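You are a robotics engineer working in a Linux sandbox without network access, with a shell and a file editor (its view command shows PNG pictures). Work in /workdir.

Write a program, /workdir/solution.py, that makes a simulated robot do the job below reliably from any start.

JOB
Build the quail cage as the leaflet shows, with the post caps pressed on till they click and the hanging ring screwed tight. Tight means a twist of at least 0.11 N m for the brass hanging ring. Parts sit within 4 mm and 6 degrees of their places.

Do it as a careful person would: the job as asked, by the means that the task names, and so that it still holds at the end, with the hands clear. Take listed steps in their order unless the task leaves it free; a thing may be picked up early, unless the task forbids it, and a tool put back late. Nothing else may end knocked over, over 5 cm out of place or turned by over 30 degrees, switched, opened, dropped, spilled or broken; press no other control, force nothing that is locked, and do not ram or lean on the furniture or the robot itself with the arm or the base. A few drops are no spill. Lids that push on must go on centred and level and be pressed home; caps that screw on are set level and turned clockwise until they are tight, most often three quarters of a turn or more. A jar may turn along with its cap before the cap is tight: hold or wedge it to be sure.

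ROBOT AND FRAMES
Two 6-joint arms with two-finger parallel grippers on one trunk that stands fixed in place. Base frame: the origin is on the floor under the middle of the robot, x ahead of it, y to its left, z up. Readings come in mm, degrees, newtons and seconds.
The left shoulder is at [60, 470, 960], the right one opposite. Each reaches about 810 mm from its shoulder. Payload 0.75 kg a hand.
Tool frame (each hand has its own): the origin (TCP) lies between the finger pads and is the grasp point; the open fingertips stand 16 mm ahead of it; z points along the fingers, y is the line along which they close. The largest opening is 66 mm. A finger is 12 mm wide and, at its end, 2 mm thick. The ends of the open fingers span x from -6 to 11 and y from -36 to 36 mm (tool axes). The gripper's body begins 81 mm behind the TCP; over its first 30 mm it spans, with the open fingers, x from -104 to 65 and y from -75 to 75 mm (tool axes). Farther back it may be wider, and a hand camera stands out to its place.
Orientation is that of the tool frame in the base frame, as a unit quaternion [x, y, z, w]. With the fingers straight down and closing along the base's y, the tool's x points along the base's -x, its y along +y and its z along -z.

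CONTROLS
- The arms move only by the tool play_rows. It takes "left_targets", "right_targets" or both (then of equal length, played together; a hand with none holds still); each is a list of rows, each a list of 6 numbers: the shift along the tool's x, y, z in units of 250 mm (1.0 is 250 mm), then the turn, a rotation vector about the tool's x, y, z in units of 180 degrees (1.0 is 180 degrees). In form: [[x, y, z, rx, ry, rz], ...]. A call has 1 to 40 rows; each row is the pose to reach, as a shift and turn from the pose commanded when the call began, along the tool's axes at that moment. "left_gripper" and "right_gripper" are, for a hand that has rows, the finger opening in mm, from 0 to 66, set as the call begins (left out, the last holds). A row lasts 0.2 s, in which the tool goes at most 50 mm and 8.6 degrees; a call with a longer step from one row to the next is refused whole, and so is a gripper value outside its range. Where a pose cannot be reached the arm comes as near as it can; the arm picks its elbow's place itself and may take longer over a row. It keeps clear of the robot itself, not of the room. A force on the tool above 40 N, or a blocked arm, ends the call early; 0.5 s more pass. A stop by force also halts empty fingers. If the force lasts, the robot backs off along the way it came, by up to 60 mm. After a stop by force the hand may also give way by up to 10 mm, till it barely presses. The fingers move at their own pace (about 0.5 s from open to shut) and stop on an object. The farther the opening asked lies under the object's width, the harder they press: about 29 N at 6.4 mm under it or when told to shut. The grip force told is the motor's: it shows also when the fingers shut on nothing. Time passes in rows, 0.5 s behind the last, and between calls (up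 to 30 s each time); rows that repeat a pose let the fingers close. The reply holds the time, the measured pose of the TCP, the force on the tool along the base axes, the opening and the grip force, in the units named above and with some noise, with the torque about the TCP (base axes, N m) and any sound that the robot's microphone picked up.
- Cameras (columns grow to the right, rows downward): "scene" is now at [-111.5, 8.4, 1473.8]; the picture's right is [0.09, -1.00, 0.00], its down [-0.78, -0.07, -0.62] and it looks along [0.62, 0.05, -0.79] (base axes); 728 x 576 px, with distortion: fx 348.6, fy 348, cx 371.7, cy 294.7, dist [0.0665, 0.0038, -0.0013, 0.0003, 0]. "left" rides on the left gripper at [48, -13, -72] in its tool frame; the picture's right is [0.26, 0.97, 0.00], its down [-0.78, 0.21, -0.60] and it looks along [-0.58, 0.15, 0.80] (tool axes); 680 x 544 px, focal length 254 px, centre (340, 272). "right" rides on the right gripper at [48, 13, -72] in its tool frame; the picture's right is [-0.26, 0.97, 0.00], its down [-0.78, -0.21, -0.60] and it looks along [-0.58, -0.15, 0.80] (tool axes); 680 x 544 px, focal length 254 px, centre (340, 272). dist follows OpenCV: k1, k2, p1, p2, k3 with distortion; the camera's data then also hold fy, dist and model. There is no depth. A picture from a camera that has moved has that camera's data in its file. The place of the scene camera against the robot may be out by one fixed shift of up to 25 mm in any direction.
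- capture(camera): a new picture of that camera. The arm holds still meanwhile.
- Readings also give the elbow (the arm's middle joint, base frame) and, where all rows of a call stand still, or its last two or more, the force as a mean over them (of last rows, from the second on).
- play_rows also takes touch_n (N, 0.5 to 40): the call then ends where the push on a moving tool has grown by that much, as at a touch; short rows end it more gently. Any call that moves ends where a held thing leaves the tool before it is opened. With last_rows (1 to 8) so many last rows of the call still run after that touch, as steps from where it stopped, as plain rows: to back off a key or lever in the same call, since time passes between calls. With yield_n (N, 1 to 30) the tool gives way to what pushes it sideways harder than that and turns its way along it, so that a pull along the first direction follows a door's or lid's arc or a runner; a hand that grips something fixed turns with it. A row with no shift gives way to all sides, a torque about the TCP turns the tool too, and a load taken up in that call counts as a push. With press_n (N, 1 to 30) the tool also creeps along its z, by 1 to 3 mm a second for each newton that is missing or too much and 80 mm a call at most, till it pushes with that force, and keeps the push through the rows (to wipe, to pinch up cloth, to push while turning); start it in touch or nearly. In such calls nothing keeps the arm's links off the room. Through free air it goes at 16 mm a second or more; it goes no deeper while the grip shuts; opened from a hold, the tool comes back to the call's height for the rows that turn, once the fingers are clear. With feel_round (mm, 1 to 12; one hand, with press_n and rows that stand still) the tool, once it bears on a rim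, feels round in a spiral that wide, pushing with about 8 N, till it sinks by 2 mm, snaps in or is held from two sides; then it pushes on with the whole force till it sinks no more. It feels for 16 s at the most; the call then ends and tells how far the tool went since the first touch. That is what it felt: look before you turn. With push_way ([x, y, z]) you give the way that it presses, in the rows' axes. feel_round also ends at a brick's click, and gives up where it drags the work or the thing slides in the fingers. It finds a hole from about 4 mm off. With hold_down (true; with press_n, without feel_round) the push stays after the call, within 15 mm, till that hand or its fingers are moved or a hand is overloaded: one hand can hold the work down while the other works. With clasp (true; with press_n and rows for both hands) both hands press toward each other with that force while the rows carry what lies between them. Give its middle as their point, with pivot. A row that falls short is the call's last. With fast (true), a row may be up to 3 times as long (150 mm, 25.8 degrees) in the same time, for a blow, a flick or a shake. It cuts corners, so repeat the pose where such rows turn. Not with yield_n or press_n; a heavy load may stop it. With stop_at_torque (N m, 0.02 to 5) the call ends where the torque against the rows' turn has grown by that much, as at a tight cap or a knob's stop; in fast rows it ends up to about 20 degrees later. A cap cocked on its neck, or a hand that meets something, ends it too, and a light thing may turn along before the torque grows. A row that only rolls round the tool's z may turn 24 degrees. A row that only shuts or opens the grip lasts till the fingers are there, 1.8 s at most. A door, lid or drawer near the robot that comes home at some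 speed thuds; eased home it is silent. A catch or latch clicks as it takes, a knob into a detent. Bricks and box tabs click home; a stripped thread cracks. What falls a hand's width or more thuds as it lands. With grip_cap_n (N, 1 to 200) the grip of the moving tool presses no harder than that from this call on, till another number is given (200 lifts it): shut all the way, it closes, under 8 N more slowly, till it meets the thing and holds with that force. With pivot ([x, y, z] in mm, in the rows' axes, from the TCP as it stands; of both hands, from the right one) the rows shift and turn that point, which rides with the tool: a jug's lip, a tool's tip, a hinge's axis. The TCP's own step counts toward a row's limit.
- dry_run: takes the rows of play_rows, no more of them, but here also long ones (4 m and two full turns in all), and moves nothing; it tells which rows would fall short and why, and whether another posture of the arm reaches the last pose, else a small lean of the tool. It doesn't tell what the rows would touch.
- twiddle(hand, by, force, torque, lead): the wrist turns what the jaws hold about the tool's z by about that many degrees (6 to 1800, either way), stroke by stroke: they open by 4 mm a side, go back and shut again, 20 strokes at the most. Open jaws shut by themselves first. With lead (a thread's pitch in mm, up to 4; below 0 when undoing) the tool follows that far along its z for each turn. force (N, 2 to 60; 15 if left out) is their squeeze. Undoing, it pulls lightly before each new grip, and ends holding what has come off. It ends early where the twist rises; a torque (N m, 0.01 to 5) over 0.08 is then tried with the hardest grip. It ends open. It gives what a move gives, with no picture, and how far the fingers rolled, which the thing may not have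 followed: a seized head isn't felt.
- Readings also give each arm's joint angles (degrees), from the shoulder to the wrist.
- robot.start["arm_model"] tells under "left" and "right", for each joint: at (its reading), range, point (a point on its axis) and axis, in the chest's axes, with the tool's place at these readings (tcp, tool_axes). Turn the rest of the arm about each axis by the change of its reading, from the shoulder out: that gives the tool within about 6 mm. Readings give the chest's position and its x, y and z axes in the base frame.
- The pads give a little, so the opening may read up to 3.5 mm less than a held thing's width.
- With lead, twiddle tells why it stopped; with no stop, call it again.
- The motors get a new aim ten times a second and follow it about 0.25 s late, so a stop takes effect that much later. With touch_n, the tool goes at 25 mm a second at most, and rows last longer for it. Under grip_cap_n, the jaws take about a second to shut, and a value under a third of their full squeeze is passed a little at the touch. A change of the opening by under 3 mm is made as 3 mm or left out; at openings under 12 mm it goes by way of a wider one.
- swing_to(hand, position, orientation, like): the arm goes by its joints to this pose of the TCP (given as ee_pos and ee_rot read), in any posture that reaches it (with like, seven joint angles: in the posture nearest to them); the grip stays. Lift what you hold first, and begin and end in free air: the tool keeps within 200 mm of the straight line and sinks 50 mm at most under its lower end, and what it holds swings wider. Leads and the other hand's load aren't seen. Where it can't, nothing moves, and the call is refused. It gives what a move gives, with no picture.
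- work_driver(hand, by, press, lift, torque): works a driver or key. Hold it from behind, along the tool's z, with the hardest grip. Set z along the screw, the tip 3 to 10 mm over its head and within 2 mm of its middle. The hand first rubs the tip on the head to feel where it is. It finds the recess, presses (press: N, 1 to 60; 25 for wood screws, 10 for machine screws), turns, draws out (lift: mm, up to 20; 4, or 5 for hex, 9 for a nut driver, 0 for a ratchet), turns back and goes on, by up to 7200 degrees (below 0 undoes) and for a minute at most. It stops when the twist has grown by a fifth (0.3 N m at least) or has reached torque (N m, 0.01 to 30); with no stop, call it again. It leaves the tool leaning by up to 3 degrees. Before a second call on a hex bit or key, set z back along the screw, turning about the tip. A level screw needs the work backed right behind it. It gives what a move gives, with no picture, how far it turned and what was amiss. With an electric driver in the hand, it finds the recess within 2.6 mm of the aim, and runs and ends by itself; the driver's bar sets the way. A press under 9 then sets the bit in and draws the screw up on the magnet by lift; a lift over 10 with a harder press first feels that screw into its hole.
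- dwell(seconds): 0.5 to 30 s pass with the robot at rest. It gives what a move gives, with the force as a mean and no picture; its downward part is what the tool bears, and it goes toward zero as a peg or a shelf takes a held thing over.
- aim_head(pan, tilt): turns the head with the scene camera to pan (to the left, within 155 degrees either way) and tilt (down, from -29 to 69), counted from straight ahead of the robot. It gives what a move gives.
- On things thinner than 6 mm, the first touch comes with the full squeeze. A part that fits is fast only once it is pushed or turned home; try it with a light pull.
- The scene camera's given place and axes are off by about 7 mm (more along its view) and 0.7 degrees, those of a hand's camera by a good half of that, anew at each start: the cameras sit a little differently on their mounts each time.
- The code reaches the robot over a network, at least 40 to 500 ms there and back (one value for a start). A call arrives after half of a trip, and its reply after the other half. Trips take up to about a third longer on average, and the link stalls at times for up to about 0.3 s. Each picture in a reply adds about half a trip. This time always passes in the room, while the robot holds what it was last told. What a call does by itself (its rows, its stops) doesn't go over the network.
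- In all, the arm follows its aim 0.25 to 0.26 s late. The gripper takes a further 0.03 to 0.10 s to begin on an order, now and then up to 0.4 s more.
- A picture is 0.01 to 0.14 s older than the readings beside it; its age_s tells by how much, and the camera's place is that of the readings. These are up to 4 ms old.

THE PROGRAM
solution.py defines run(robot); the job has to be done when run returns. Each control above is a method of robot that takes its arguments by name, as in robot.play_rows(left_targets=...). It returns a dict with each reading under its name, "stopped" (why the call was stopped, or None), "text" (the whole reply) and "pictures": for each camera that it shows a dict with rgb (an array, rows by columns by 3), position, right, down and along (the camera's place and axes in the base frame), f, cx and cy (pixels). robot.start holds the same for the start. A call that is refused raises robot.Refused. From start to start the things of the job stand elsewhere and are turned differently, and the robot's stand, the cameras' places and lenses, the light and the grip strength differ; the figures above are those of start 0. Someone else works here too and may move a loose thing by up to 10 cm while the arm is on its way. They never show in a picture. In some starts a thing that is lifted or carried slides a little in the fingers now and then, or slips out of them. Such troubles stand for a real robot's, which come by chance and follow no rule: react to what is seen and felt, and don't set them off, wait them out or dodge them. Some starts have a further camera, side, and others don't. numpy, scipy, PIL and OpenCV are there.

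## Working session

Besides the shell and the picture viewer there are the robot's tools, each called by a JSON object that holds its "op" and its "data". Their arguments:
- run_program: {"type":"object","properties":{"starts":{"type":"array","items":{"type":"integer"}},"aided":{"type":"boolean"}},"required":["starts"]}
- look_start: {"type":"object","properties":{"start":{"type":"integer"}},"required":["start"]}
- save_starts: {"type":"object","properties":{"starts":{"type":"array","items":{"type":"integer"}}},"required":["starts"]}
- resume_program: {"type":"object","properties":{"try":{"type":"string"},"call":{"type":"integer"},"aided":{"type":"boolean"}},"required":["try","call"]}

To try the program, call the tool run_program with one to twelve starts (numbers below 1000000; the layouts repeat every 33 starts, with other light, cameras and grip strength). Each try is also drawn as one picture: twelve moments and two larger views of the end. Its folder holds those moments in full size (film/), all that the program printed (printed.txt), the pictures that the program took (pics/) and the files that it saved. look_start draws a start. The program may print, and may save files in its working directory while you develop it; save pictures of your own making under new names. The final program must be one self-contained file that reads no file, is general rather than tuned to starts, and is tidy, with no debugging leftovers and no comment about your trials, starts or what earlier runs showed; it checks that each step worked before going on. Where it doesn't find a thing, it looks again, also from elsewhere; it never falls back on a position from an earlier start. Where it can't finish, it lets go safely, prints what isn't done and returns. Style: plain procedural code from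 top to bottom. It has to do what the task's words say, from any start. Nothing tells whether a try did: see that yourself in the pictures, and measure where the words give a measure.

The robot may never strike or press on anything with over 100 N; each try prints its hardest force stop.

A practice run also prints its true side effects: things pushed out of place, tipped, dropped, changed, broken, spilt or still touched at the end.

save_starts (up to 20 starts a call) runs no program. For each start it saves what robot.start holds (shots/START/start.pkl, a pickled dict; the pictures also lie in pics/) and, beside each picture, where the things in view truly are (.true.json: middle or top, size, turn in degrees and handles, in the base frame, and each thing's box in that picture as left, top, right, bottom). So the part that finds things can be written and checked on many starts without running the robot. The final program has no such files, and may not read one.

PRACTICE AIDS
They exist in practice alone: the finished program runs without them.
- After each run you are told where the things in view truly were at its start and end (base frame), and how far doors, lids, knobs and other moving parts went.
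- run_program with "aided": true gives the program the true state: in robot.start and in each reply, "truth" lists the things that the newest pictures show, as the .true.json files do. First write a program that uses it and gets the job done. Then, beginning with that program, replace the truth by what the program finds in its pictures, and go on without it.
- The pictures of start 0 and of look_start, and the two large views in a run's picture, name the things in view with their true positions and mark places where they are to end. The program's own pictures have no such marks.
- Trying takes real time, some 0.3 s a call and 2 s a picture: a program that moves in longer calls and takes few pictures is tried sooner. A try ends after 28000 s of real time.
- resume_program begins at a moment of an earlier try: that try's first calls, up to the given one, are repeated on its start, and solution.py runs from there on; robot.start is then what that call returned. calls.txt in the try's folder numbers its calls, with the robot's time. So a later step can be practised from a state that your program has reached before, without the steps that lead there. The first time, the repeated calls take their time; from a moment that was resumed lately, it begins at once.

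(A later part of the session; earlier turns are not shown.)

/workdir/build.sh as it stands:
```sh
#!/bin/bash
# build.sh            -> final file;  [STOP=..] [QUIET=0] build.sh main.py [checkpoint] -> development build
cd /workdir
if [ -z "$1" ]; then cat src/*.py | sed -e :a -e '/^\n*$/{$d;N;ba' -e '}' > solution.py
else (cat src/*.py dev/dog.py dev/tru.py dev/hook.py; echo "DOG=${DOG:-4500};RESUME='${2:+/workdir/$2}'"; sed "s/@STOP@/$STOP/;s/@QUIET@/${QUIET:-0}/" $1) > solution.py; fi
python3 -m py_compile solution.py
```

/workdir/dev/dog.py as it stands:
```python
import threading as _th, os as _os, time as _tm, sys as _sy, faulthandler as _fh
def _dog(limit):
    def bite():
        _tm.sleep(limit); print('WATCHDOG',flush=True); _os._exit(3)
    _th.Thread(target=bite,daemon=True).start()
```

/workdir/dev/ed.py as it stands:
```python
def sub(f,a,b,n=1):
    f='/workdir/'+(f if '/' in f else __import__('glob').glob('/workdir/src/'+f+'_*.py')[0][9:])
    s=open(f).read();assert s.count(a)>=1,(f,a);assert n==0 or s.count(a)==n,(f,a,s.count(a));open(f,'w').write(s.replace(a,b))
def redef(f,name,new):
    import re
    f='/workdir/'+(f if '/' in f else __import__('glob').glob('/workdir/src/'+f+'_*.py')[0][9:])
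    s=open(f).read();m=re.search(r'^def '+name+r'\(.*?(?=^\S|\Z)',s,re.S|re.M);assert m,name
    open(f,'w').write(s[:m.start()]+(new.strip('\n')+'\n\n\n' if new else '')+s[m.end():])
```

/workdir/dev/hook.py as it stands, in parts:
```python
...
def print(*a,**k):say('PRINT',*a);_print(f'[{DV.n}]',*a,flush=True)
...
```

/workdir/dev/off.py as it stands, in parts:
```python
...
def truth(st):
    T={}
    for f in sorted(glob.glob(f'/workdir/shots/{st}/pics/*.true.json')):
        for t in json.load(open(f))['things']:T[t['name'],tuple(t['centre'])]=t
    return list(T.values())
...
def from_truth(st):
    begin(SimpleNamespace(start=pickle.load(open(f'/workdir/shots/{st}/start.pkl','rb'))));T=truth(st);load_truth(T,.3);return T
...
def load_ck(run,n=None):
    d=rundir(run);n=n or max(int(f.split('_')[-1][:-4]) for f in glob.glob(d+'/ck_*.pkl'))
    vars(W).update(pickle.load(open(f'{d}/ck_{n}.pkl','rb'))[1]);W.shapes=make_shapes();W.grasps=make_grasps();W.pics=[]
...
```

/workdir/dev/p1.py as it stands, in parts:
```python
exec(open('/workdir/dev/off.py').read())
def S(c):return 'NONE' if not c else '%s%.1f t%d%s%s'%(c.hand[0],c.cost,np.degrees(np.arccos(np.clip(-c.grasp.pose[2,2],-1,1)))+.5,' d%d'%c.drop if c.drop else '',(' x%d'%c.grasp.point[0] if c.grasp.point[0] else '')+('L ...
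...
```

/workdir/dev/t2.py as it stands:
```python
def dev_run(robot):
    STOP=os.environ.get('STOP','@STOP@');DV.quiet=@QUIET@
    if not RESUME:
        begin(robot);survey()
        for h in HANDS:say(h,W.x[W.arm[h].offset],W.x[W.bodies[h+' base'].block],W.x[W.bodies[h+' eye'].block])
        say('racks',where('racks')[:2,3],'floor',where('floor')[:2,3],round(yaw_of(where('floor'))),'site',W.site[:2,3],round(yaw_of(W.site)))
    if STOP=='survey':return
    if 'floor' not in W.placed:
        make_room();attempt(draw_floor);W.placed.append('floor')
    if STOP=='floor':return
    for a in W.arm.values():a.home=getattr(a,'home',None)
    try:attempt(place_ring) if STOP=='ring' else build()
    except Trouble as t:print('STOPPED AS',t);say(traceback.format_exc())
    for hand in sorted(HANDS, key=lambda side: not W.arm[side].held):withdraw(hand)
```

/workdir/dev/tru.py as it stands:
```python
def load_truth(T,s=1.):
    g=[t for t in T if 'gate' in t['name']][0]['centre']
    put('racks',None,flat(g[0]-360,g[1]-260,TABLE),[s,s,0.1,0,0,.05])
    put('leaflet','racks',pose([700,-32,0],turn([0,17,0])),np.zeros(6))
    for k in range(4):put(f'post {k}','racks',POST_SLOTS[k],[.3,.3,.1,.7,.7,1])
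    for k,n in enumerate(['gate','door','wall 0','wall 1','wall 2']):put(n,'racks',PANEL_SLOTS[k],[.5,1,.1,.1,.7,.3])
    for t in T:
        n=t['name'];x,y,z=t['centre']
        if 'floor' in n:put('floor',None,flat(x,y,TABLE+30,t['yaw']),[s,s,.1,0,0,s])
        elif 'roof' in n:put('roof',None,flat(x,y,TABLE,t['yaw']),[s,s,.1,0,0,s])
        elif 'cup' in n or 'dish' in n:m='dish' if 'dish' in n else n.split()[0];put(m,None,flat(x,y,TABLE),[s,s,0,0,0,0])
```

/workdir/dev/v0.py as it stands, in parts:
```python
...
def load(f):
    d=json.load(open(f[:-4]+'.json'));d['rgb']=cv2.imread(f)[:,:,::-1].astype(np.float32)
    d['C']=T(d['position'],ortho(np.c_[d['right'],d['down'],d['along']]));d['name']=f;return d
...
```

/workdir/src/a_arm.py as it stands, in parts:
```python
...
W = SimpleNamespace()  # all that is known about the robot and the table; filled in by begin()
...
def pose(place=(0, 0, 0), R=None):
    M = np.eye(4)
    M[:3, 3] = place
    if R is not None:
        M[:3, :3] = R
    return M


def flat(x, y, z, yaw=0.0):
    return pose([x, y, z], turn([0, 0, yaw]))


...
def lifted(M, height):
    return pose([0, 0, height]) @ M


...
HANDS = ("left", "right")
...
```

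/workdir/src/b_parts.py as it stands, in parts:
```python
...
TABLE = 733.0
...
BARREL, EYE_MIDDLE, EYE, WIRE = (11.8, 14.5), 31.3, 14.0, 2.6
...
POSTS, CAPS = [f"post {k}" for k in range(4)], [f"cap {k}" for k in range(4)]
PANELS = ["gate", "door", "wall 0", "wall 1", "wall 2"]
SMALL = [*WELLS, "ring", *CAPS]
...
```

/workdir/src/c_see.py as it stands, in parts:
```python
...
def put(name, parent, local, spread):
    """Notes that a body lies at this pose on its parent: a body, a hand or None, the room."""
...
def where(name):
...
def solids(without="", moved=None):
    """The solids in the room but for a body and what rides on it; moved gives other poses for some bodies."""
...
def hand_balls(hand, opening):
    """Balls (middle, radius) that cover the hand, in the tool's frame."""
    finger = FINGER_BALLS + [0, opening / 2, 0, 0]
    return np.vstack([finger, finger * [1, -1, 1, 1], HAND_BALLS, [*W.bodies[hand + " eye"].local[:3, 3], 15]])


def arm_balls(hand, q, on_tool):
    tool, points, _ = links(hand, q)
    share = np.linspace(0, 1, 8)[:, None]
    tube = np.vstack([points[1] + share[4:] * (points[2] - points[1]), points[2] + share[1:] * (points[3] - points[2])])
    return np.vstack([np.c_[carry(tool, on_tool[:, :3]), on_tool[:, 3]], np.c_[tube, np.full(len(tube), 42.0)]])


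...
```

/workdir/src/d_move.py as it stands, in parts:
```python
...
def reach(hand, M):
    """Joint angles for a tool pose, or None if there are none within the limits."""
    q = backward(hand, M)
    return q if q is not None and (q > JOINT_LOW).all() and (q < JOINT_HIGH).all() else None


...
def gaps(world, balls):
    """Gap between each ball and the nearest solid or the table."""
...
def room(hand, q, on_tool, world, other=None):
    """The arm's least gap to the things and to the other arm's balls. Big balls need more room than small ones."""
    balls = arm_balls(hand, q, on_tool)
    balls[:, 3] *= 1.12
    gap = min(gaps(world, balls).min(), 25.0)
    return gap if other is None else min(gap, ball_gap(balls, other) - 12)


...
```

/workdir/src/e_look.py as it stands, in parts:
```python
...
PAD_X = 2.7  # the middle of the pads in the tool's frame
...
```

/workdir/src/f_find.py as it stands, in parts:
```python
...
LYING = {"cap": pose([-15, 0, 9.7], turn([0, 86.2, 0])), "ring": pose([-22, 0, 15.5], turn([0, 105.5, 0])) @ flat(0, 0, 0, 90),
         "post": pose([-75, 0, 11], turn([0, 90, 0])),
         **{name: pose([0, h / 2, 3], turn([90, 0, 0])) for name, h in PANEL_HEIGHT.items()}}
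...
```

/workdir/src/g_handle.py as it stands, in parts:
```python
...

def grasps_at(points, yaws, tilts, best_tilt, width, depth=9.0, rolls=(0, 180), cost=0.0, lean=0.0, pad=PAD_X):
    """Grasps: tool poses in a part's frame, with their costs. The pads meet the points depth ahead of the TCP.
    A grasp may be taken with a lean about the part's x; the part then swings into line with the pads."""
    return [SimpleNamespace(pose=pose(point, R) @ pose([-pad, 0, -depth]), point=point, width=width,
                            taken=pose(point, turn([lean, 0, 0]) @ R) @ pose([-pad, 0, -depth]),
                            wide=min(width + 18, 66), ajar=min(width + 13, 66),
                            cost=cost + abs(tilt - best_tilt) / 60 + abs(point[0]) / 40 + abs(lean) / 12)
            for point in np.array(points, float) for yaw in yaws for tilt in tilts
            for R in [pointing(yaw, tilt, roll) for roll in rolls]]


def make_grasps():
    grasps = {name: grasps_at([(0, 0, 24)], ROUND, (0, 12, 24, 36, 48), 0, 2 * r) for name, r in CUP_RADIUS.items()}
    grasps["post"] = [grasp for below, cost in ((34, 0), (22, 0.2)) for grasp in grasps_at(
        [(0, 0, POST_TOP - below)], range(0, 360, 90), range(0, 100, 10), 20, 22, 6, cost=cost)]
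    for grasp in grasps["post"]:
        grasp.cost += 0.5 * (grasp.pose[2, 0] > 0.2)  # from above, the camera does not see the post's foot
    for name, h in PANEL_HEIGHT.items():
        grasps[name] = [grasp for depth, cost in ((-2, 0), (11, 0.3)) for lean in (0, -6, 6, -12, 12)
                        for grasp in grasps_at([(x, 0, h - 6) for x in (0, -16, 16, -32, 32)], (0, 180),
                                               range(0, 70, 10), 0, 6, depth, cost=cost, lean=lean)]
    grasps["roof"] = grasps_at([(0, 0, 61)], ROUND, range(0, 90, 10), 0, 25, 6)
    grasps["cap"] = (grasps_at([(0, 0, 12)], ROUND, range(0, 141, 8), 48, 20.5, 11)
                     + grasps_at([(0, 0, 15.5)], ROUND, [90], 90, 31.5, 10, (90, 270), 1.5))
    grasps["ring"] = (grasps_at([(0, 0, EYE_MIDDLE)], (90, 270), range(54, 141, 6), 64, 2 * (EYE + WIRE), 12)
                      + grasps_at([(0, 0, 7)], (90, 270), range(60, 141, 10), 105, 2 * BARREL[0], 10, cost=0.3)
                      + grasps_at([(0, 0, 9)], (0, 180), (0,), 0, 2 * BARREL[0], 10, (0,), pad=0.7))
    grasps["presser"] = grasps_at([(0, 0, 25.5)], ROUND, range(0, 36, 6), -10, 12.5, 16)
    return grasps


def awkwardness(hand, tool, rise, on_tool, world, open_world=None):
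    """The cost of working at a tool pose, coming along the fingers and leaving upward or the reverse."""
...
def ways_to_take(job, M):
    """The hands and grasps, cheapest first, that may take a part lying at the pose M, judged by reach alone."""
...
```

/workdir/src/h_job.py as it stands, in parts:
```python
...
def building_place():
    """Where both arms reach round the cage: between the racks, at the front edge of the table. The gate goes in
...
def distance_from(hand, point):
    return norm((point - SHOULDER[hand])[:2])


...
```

```bash
cd /workdir && grep -n "FINGER_BALLS\|HAND_BALLS" -A6 src/c_see.py | head -30; cat > dev/p2.py <<'E'
exec(open('/workdir/dev/off.py').read())
from_truth(7);W.site=building_place();put('floor',None,W.site,np.zeros(6))
for n in SMALL+POSTS+PANELS+['roof']:
    if n in W.bodies:W.bodies[n].present=False
print(where('racks')[:3,3])
def best(name):
    M,world=where(name),solids(without=name);b=(np.inf,None)
    for least,cost,hand,g,q in ways_to_take(SimpleNamespace(name=name,suits=bool),M):
        if least>b[0]:break
        c=cost+awkwardness(hand,M@g.taken,35,hand_balls(hand,g.wide),world)
        if c<b[0]:b=(c,g)
    return b
g0=W.grasps['ring']
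def barrel(yaws,depth,wide):
    G=grasps_at([(0, 0, 7)], yaws, range(60, 141, 10), 105, 2 * BARREL[0], depth, cost=0.6)
    for g in G:g.wide=g.width+wide
    return G
fam={'now':g0,'b15':g0+barrel((75,105,255,285),10,18),'b22':g0+barrel((75,105,255,285,68,112,248,292),12,14)}
for d in (560,600,630,660,690):
  for k,G in fam.items():
    W.grasps['ring']=G;o=[]
    for yaw in range(0,360,20):
        put('ring',None,flat(60+d,500,TABLE,yaw)@LYING['ring'],np.zeros(6));W.bodies['leaflet'].present=False;W.bodies['racks'].present=False
        o.append('%3.1f'%best('ring')[0] if best('ring')[1] else ' - ')
    print(d,k,*o)
for d in (600,660,700,730):
    o=[]
    for yaw in range(0,360,20):
        put('ring',None,flat(0,0,0),np.zeros(6));put('cap 0',None,flat(60+d,500,TABLE,yaw)@LYING['cap'],np.zeros(6));b=best('cap 0');o.append('%3.1f'%b[0] if b[1] else ' - ')
    put('cap 0',None,flat(0,0,0),np.zeros(6));put('blue',None,flat(60+d,500,TABLE),np.zeros(6))
    print(d,'cap',*o,'cup',best('blue')[0]);put('blue',None,flat(0,0,0),np.zeros(6))
E
timeout 500 python3 dev/p2.py | head -40
```

```text
390:HAND_BALLS = np.array([(x, y, -98, 19) for x in (-14, 16) for y in (-58, -29, 0, 29, 58)]
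391-                      + [(48, 0, -97, 18), (-48, 0, -104, 24), (-80, 0, -108, 27), (-55, 0, -140, 30),
392-                         (0, 0, -130, 33), (0, 0, -165, 33), (0, 0, -200, 38)], float)
393:FINGER_BALLS = np.array([(0.5, 1.4, 14.4, 1.6), (5, 1.4, 14.4, 1.6), (-1, 3, 9, 3), (6.5, 3, 9, 3), (-2, 5, 2, 4.5),
394-                         (7.5, 5, 2, 4.5), (-3, 8, -7, 6), (8.5, 8, -7, 6), (-5, 12, -19, 9), (10.5, 12, -19, 9),
395-                         (-7, 17, -35, 13), (13, 17, -35, 13), (-10, 21, -55, 17), (17, 21, -52, 17),
396-                         (-8, 22, -74, 18), (12, 22, -74, 18)], float)
397-
398-
399-def hand_balls(hand, opening):
--
401:    finger = FINGER_BALLS + [0, opening / 2, 0, 0]
402:    return np.vstack([finger, finger * [1, -1, 1, 1], HAND_BALLS, [*W.bodies[hand + " eye"].local[:3, 3], 15]])
403-
404-
405-def arm_balls(hand, q, on_tool):
406-    tool, points, _ = links(hand, q)
407-    share = np.linspace(0, 1, 8)[:, None]
408-    tube = np.vstack([points[1] + share[4:] * (points[2] - points[1]), points[2] + share[1:] * (points[3] - points[2])])
[ 50.  90. 733.]
560 now 0.7 0.7 0.7 0.8 0.9 1.0 0.9 0.9 0.9 0.9 0.9 0.9 0.9 0.9 0.9 0.8 0.8 0.7
560 b15 0.7 0.7 0.7 0.8 0.9 1.0 0.9 0.9 0.9 0.9 0.9 0.9 0.9 0.9 0.9 0.8 0.8 0.7
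560 b22 0.7 0.7 0.7 0.8 0.9 1.0 0.9 0.9 0.9 0.9 0.9 0.9 0.9 0.9 0.9 0.8 0.8 0.7
600 now 0.9 1.0 1.0 1.3  -   -  1.4 0.9 1.2 1.2 1.2 1.0 1.2  -   -  1.4 1.1 1.0
600 b15 0.9 1.0 1.0 1.3 2.4 2.4 1.4 0.9 1.2 1.2 1.2 1.0 1.2 2.4 2.4 1.4 1.1 1.0
600 b22 0.9 1.0 1.0 1.3 2.1 2.2 1.4 0.9 1.2 1.2 1.2 1.0 1.2 2.2 2.2 1.4 1.1 1.0
630 now 1.2 1.2 1.3 2.0  -   -   -  1.2 1.3 1.3 1.3 1.1 1.7  -   -   -  1.4 1.2
630 b15 1.2 1.2 1.3 2.0 2.9 3.0 2.9 1.2 1.3 1.3 1.3 1.1 1.7 3.0 2.9 2.7 1.4 1.2
630 b22 1.2 1.2 1.3 2.0 2.6 2.7 2.6 1.2 1.3 1.3 1.3 1.1 1.7 2.7 2.7 2.5 1.4 1.2
660 now 1.5 1.5 1.7  -   -   -   -  1.6 1.4 1.5 1.4 1.4  -   -   -   -  1.9 1.6
660 b15 1.5 1.5 1.7 3.4  -   -  3.7 1.6 1.4 1.5 1.4 1.4 3.5  -   -  3.6 1.9 1.6
660 b22 1.5 1.5 1.7 3.1 3.4 3.6 3.4 1.6 1.4 1.5 1.4 1.4 3.2 3.5 3.5 3.3 1.9 1.6
690 now 1.9 1.9  -   -   -   -   -   -  1.7 1.8 1.7  -   -   -   -   -   -  2.0
690 b15 1.9 1.9 3.5  -   -   -   -  4.1 1.7 1.8 1.7 4.2  -   -   -   -  3.6 2.0
690 b22 1.9 1.9 3.3  -   -   -   -  3.9 1.7 1.8 1.7 3.7  -   -   -   -  3.4 2.0
600 cap 1.6 1.6 1.7 1.9 2.7 2.7 1.1 0.7 0.9 0.9 0.9 0.7 0.9 2.7 2.7 2.1 1.7 1.6 cup 0.46477582701120074
660 cap 2.2 2.3 2.5 3.1 3.0 3.0 3.0 1.5 1.1 1.2 1.2 1.3 3.1 3.1 3.0 3.1 2.7 2.3 cup 1.0482419160767342
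700 cap 3.1 3.0  -   -  3.9 3.8  -   -  2.1  -  1.9  -   -  3.7  -   -   -  3.0 cup 1.7345813139789814
730 cap  -   -   -   -   -   -   -   -   -   -   -   -   -   -   -   -   -   -  cup inf
```

```bash
cd /workdir && cat > dev/p3.py <<'E'
exec(open('/workdir/dev/off.py').read())
for st in range(33):
    T=truth(st);o=[];seen=[]
    for t in T:
        if any(w in t['name'] for w in('cap','ring','cup','dish')):
            c=np.array(t['centre']);d=min(distance_from(h,c) for h in HANDS);seen.append(t['name'])
            if d>590:o.append('%s d%.0f (%.0f,%.0f) y%.0f'%(t['name'][:9],d,c[0],c[1],t['yaw']))
    print(st,'caps',sum('cap' in s for s in seen),'ring',sum('ring' in s for s in seen),*o,sep=' | ')
E
python3 dev/p3.py | head -40; for s in 15 21; do grep -h "plan cap\|STOPPED AS\|PRINT" runs/014_start$s/log.txt | cut -c1-160 | head -14; done
```

```text
0 | caps | 2 | ring | 0
1 | caps | 2 | ring | 0 | blue grit d593 (431,8) y43
2 | caps | 2 | ring | 0
3 | caps | 2 | ring | 0
4 | caps | 2 | ring | 0
5 | caps | 2 | ring | 0
6 | caps | 2 | ring | 0 | brass pos d619 (636,-244) y-45
7 | caps | 2 | ring | 0
8 | caps | 2 | ring | 0
9 | caps | 2 | ring | 0
10 | caps | 2 | ring | 0
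11 | caps | 2 | ring | 0 | brass pos d725 (676,-87) y117
12 | caps | 2 | ring | 0
13 | caps | 2 | ring | 0
14 | caps | 2 | ring | 0
15 | caps | 2 | ring | 0 | brass pos d663 (651,-169) y-168
16 | caps | 2 | ring | 0
17 | caps | 2 | ring | 0
18 | caps | 2 | ring | 0
19 | caps | 2 | ring | 0
20 | caps | 2 | ring | 0
21 | caps | 2 | ring | 0 | brass pos d635 (496,9) y7
22 | caps | 2 | ring | 0
23 | caps | 2 | ring | 0
24 | caps | 2 | ring | 0
25 | caps | 2 | ring | 0
26 | caps | 2 | ring | 0 | blue grit d650 (665,231) y126
27 | caps | 2 | ring | 0
28 | caps | 2 | ring | 0
29 | caps | 2 | ring | 0 | brass pos d645 (612,-136) y-156
30 | caps | 2 | ring | 0
31 | caps | 2 | ring | 0
32 | caps | 2 | ring | 0 | yellow se d594 (455,-26) y106
[40 80s] plan cap 1 None
[40 80s] plan cap 1 ('right', 1.86, 'tilt', 72, 'w', 20.5, array([ 0.,  0., 12.]), 'drop', 0)
[40 80s] plan cap 1 None
[40 80s] plan cap 1 ('right', 1.86, 'tilt', 72, 'w', 20.5, array([ 0.,  0., 12.]), 'drop', 0)
[58 114s] plan cap 1 ('left', 1.77, 'tilt', 88, 'w', 20.5, array([ 0.,  0., 12.]), 'drop', 0)
[549 882s] plan cap 0 None
[549 882s] plan cap 1 ('left', 1.18, 'tilt', 56, 'w', 20.5, array([ 0.,  0., 12.]), 'drop', 0)
[549 882s] plan cap 2 None
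[549 882s] plan cap 3 None
[549 882s] plan cap 1 ('left', 1.18, 'tilt', 56, 'w', 20.5, array([ 0.,  0., 12.]), 'drop', 0)
[593 960s] PRINT Trying again: the left arm was stopped: stopped in row 4 (left hand): the held thing left the tool; the commanded pose is now the measured one
[596 964s] plan cap 0 None
[596 964s] plan cap 2 None
[596 964s] plan cap 3 None
[19 44s] plan cap 3 ('left', 3.79, 'tilt', 90, 'w', 31.5, array([ 0. ,  0. , 15.5]), 'drop', 0)
[19 44s] plan cap 3 ('left', 3.79, 'tilt', 90, 'w', 31.5, array([ 0. ,  0. , 15.5]), 'drop', 0)
[42 92s] plan cap 1 ('left', 1.39, 'tilt', 56, 'w', 20.5, array([ 0.,  0., 12.]), 'drop', 0)
[42 92s] plan cap 1 ('left', 1.39, 'tilt', 56, 'w', 20.5, array([ 0.,  0., 12.]), 'drop', 0)
[587 962s] plan cap 0 None
[587 962s] plan cap 1 ('left', 0.78, 'tilt', 48, 'w', 20.5, array([ 0.,  0., 12.]), 'drop', 0)
[587 962s] plan cap 2 None
[587 962s] plan cap 3 ('left', 0.98, 'tilt', 48, 'w', 20.5, array([ 0.,  0., 12.]), 'drop', 0)
[587 962s] plan cap 1 ('left', 0.78, 'tilt', 48, 'w', 20.5, array([ 0.,  0., 12.]), 'drop', 0)
[649 1062s] PRINT Trying again: the left arm was stopped: stopped in row 4 (left hand): the held thing left the tool; the commanded pose is now the measured one
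[652 1066s] plan cap 0 None
[652 1066s] plan cap 2 None
[652 1066s] plan cap 3 ('left', 1.45, 'tilt', 48, 'w', 20.5, array([ 0.,  0., 12.]), 'drop', 0)
[680 1109s] PRINT Trying again: the left arm was stopped: stopped in row 4 (left hand): the held thing left the tool; the commanded pose is now the measured one
```

```bash
cd /workdir && ls runs | tr '\n' ' '; du -sh runs; df -h /workdir | tail -1; python3 - <<'E'
import pickle
s=pickle.load(open('/workdir/shots/0/start.pkl','rb'))
for j in s['arm_model']['left']['joints']:print(j.get('at'),j.get('range'))
E
cat dev/fake.py
```

```text
002_start1 004_start0 005_start0 006_start2 006_start25 006_start30 007_start2 008_start0 009_start0 009_start10 009_start19 009_start2 009_start27 009_start6 010_start0 010_start19 010_start2 010_start6 011_start0 011_start10 011_start19 011_start2 011_start6 012_start14 012_start2 012_start22 012_start31 012_start6 013_start2 014_start0 014_start12 014_start15 014_start18 014_start2 014_start21 014_start25 014_start4 014_start7 014_start9 015_start7 016_start7 017_start7 5.2G	runs
/dev/vda        252G  6.9G   75G   9% /
# a dry kinematic robot, to shake out coding errors:  fake.py start
import sys,pickle,os,glob,json
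os.chdir('/tmp');src=open('/workdir/solution.py').read();exec(compile(src,'/workdir/solution.py','exec'))
st=int(sys.argv[1]);T={}
for f in sorted(glob.glob(f'/workdir/shots/{st}/pics/*.true.json')):
    for t in json.load(open(f))['things']:T[t['name'],tuple(t['centre'])]=t
class Fake:
    class Refused(Exception):pass
    def __init__(s):
        s.start=pickle.load(open(f'/workdir/shots/{st}/start.pkl','rb'));s.start['truth']=list(T.values());s.t=0
        s.q={h:joints_read(h,s.start) for h in HANDS};s.c=dict(s.q);s.o={h:66 for h in HANDS};s.w={h:np.zeros(6,int) for h in HANDS}
        s.m={h:inv(forward(h,s.q[h],False))@camera_pose(s.start['pictures'][h]) for h in HANDS}
    def rep(s):
        r=dict(stopped=None,text='',clock=s.t)
        for h in HANDS:r.update({h+'_joint angles':np.insert(s.q[h],2,0),h+'_ee_pos':forward(h,s.q[h],False)[:3,3],h+'_opening':s.o[h],h+'_force':[0,0,0],h+'_finger_force':0,h+'_wrist_torque':[0,0,0]})
        return r
    def swing_to(s,hand,position,orientation,like):s.c[hand]=np.delete(like,2);return s.rep()
    def aim_head(s,**a):return s.rep()
    def dwell(s,seconds):return s.rep()
    def play_rows(s,**a):
        for h in HANDS:
            if h+'_targets' in a:
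                A=last=forward(h,s.c[h],False)
                for r in a[h+'_targets']:
                    M=A@pose(np.array(r[:3])*250,turn(np.array(r[3:])*180));D=inv(last)@M;last=M;s.t+=.2
                    if norm(D[:3,3])>50 or norm(turn_of(D[:3,:3]))>8.6:raise s.Refused('long row')
                    c=s.c[h]=backward(h,M,False);l=weight_on(h,c)
                    s.q[h]=np.clip(s.q[h],c+LAG[1]+LAG_LOAD[1]*l,c+LAG[0]+LAG_LOAD[0]*l)
                if h+'_gripper' in a:s.o[h]=a[h+'_gripper'] or DV.width
        s.t+=.8;r=s.rep()
        if DV.pressing>20:r['text']='a click';DV.pressing=0
        if 'stop_at_torque' in a:
            s.k=getattr(s,'k',0)+1
            if s.k>5:
                r['stopped']='torque'
        return r
    def capture(s,camera):
        d=dict(s.start['pictures'][camera]);s.t+=.5
        if camera in HANDS:C=forward(camera,s.q[camera],False)@s.m[camera];d.update(position=C[:3,3],right=C[:3,0],down=C[:3,1],along=C[:3,2])
        return dict(pictures={camera:d})
def fit(pic,name,least=0):return .9
def slid(n):return None
def agreement(n):return 50
def search(*a):return np.zeros(len(W.x))
def overlay(*a):return np.zeros((2,2),np.uint8)
DV.pressing=0;wrap_('press',None,lambda h,t,f:setattr(DV,'pressing',f))
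DV.width=30;DV.quiet=True
wrap_('take',None,lambda n,h,g:setattr(DV,'width',g.width))
wrap_('pinch_floor',lambda r,b,w:(setattr(DV,'width',r[1].width),say('pinch',r[0],len(w),r[1].point)))
F=Fake()
if len(sys.argv)>2:
    RESUME=sys.argv[2];s=pickle.load(open(RESUME,'rb'))[1]
    for h in HANDS:a=s['arm'][h];F.q[h]=a.q;F.c[h]=a.aim;F.o[h]=a.opening;F.m[h]=a.mount
else:
    def hunt(names,hints=(),first=()):
        if first:
            load_truth(F.start['truth']);go_over(HANDS,carry(where('racks'),[[500,0,0.]]),np.ones(1))
            for k,n in enumerate(CAPS+['ring']):put(n,None,flat(300+k*9,-100-70*k if k<4 else 600,TABLE,70*k)@LYING[kind(n)],np.zeros(6))
run(F)Traceback (most recent call last):
  File "<stdin>", line 3, in <module>
KeyError: 'joints'
```

```bash
cd /workdir && python3 - <<'E'
import pickle
s=pickle.load(open('/workdir/shots/0/start.pkl','rb'))
m=s['arm_model']['left']
print(type(m), list(m)[:8] if isinstance(m,dict) else m[:1])
print(m.get('range') if isinstance(m,dict) else '')
E
python3 - <<'E'
exec(open('/workdir/dev/ed.py').read())
sub('g','''def grasps_at(points, yaws, tilts, best_tilt, width, depth=9.0, rolls=(0, 180), cost=0.0, lean=0.0, pad=PAD_X):''','''def grasps_at(points, yaws, tilts, best_tilt, width, depth=9.0, rolls=(0, 180), cost=0.0, lean=0.0, pad=PAD_X, spare=18):''')
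sub('g','wide=min(width + 18, 66)','wide=min(width + spare, 66)')
sub('g','''                      + grasps_at([(0, 0, 9)], (0, 180), (0,), 0''','''                      + grasps_at([(0, 0, 7)], [yaw + skew for yaw in (90, 270) for skew in (-22, -12, 12, 22)],
                                  range(60, 141, 10), 105, 2 * BARREL[0], 12, cost=0.7, spare=14)
                      + grasps_at([(0, 0, 9)], (0, 180), (0,), 0''')
E
STOP=ring DOG=2500 ./build.sh dev/t2.py runs/014_start7/ck_676.pkl
```

```text
<class 'dict'> ['at', 'range', 'point', 'axis', 'slides', 'tcp', 'tool_axes']
[[-175.0, 175.0], [-104.0, 70.0], [0.0, 0.0], [2.0, 178.0], [-175.0, 175.0], [-105.0, 126.0], [-175.0, 175.0]]
```

{"op": "resume_program", "data": {"try": "014_start7", "call": 676, "aided": true}}

```text
start 7: the program ran to its end; ended at 1088 s after 4 calls; force stops 0; side effects: none; picture: runs/018_start7/film.png
truly, at the start (base frame, mm): cage floor middle [613.0, 96.0, 748.0], turned 109.0 degrees; yellow seed cup middle [355.0, 68.0, 749.0], turned 24.0 degrees; blue grit cup middle [377.0, 490.0, 749.0], turned 118.0 degrees; white sand dish middle [348.0, -128.0, 749.0], turned -36.0 degrees; grooved corner post middle [445.0, -90.0, 828.0], turned -90.0 degrees; grooved corner post middle [510.0, -90.0, 828.0], turned -90.0 degrees; grooved corner post middle [575.0, -90.0, 828.0], turned -90.0 degrees; grooved corner post middle [640.0, -90.0, 828.0], turned -90.0 degrees; red feeding gate middle [410.0, 350.0, 762.0], turned -90.0 degrees; teal cage door middle [470.0, 350.0, 785.0], turned -90.0 degrees; barred wall panel middle [530.0, 350.0, 808.0], turned -90.0 degrees; barred wall panel middle [590.0, 350.0, 808.0], turned -90.0 degrees; barred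 wall panel middle [650.0, 350.0, 808.0], turned -90.0 degrees; domed cage roof middle [715.0, -297.0, 775.0], turned 107.0 degrees; brass post cap middle [408.0, 143.0, 744.0], turned -9.0 degrees; brass post cap middle [556.0, -219.0, 744.0], turned -58.0 degrees
truly, at the end (base frame, mm): cage floor middle [391.0, 90.0, 748.0], turned 87.0 degrees; white sand dish middle [356.0, 91.0, 765.0], turned 51.0 degrees; grooved corner post middle [480.0, 171.0, 839.0], turned -93.0 degrees; grooved corner post middle [310.0, 179.0, 839.0], turned -3.0 degrees; grooved corner post middle [471.0, 1.0, 839.0], turned -3.0 degrees; grooved corner post middle [301.0, 9.0, 838.0], turned -93.0 degrees; barred wall panel middle [386.0, 5.0, 832.0], turned 177.0 degrees; barred wall panel middle [395.0, 175.0, 832.0], turned 177.0 degrees; barred wall panel middle [306.0, 95.0, 832.0], turned -93.0 degrees; domed cage roof middle [390.0, 90.0, 945.0], turned 177.0 degrees; brass post cap middle [430.0, 553.0, 744.0], turned 134.0 degrees; brass post cap middle [556.0, -219.0, 744.0], turned -58.0 degrees; brass post cap middle [320.0, -268.0, 744.0], turned 25.0 degrees; brass post cap middle [453.0, -217.0, 744.0], turned 63.0 degrees; brass hanging ring middle [700.0, 435.0, 742.0], turned 146.0 degrees
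[676] Trying again: no grasp brings the ring to its place
[677] Trying again: no grasp brings the ring to its place
[678] Trying again: no grasp brings the ring to its place
[678] STOPPED AS no grasp brings the ring to its place
[680] FINISHED
```

```bash
cd /workdir && cat > /tmp/a.py <<'E'
exec(open('/workdir/dev/off.py').read())
load_ck('014_start7',676)
name='ring';M=where(name);print(M.round(2),distance_from('left',M[:3,3]))
world=solids(without=name)
ws=ways_to_take(SimpleNamespace(name=name,suits=bool),M);print(len(ws))
for least,cost,hand,g,q in ws[:12]:
    tool=M@g.taken;on=hand_balls(hand,g.wide)
    print(round(least,2),q.round(),tool[:3,2].round(2),[None if reach(hand,P) is None else round(room(hand,reach(hand,P),on,world),1) for P in (tool,lifted(tool,35),tool@pose([0,0,-45]),tool@pose([0,0,-15]))])
    b=arm_balls(hand,q,on);b[:,3]*=1.12;gp=gaps(world,b);print('   worst ball',gp.argmin(),b[gp.argmin()].round())
E
python3 /tmp/a.py | head -50
```

```text
[[ -0.82   0.15   0.55 689.59]
 [  0.57   0.22   0.79 416.59]
 [  0.     0.96  -0.27 748.41]
 [  0.     0.     0.     1.  ]] 631.8512196996655
16
2.21 [ 11.  60.  53. -25.  50. -95.] [ 0.37  0.25 -0.89] [np.float64(-8.2), np.float64(11.5), np.float64(11.0), np.float64(-5.8)]
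   worst ball 22 [662. 426. 756.   7.]
2.22 [ 10.  60.  52. -24.  50.  84.] [ 0.37  0.25 -0.89] [np.float64(-8.3), np.float64(11.4), np.float64(11.0), np.float64(-5.9)]
   worst ball 7 [662. 426. 756.   7.]
2.23 [   3.   58.   55.    8.   46. -120.] [ 0.34 -0.12 -0.93] [np.float64(-5.8), np.float64(10.1), np.float64(10.9), np.float64(-3.5)]
   worst ball 24 [654. 433. 764.  10.]
2.23 [   7.   62.   47.  -10.   55. -108.] [ 0.29  0.11 -0.95] [np.float64(-7.7), np.float64(12.1), np.float64(13.7), np.float64(-4.2)]
   worst ball 24 [655. 428. 768.  10.]
2.26 [ 2. 59. 54.  9. 47. 60.] [ 0.34 -0.12 -0.93] [np.float64(-5.9), np.float64(10.0), np.float64(10.8), np.float64(-3.5)]
   worst ball 9 [654. 433. 764.  10.]
2.28 [   6.   56.   61.   -7.   38. -105.] [ 0.42  0.04 -0.91] [np.float64(-8.4), np.float64(9.6), np.float64(8.7), np.float64(-6.6)]
   worst ball 22 [661. 428. 753.   7.]
2.29 [ 6. 56. 60. -7. 39. 74.] [ 0.42  0.04 -0.91] [np.float64(-8.5), np.float64(9.6), np.float64(8.7), np.float64(-6.7)]
   worst ball 7 [661. 428. 753.   7.]
2.29 [  7.  62.  45. -10.  56.  71.] [ 0.29  0.11 -0.95] [np.float64(-7.6), np.float64(12.0), np.float64(13.7), np.float64(-4.3)]
   worst ball 9 [655. 428. 768.  10.]
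2.39 [ 14.  60.  55. -40.  49.  99.] [ 0.43  0.39 -0.81] [np.float64(-9.1), np.float64(10.8), np.float64(7.1), np.float64(-7.2)]
   worst ball 7 [661. 424. 753.   7.]
2.41 [ 14.  60.  56. -40.  49. -81.] [ 0.43  0.39 -0.81] [np.float64(-9.1), np.float64(10.9), np.float64(7.1), np.float64(-7.1)]
   worst ball 22 [661. 424. 753.   7.]
2.45 [  9.  55.  64. -27.  36.  94.] [ 0.48  0.19 -0.86] [np.float64(-9.4), np.float64(8.5), np.float64(6.3), np.float64(-7.8)]
   worst ball 7 [661. 425. 751.   7.]
2.46 [ 10.  55.  64. -28.  36. -85.] [ 0.48  0.19 -0.86] [np.float64(-9.4), np.float64(8.6), np.float64(6.4), np.float64(-7.8)]
   worst ball 22 [661. 425. 751.   7.]
```

```bash
cd /workdir && STOP=survey DOG=1500 ./build.sh dev/t2.py
```

```text
(no output)
```

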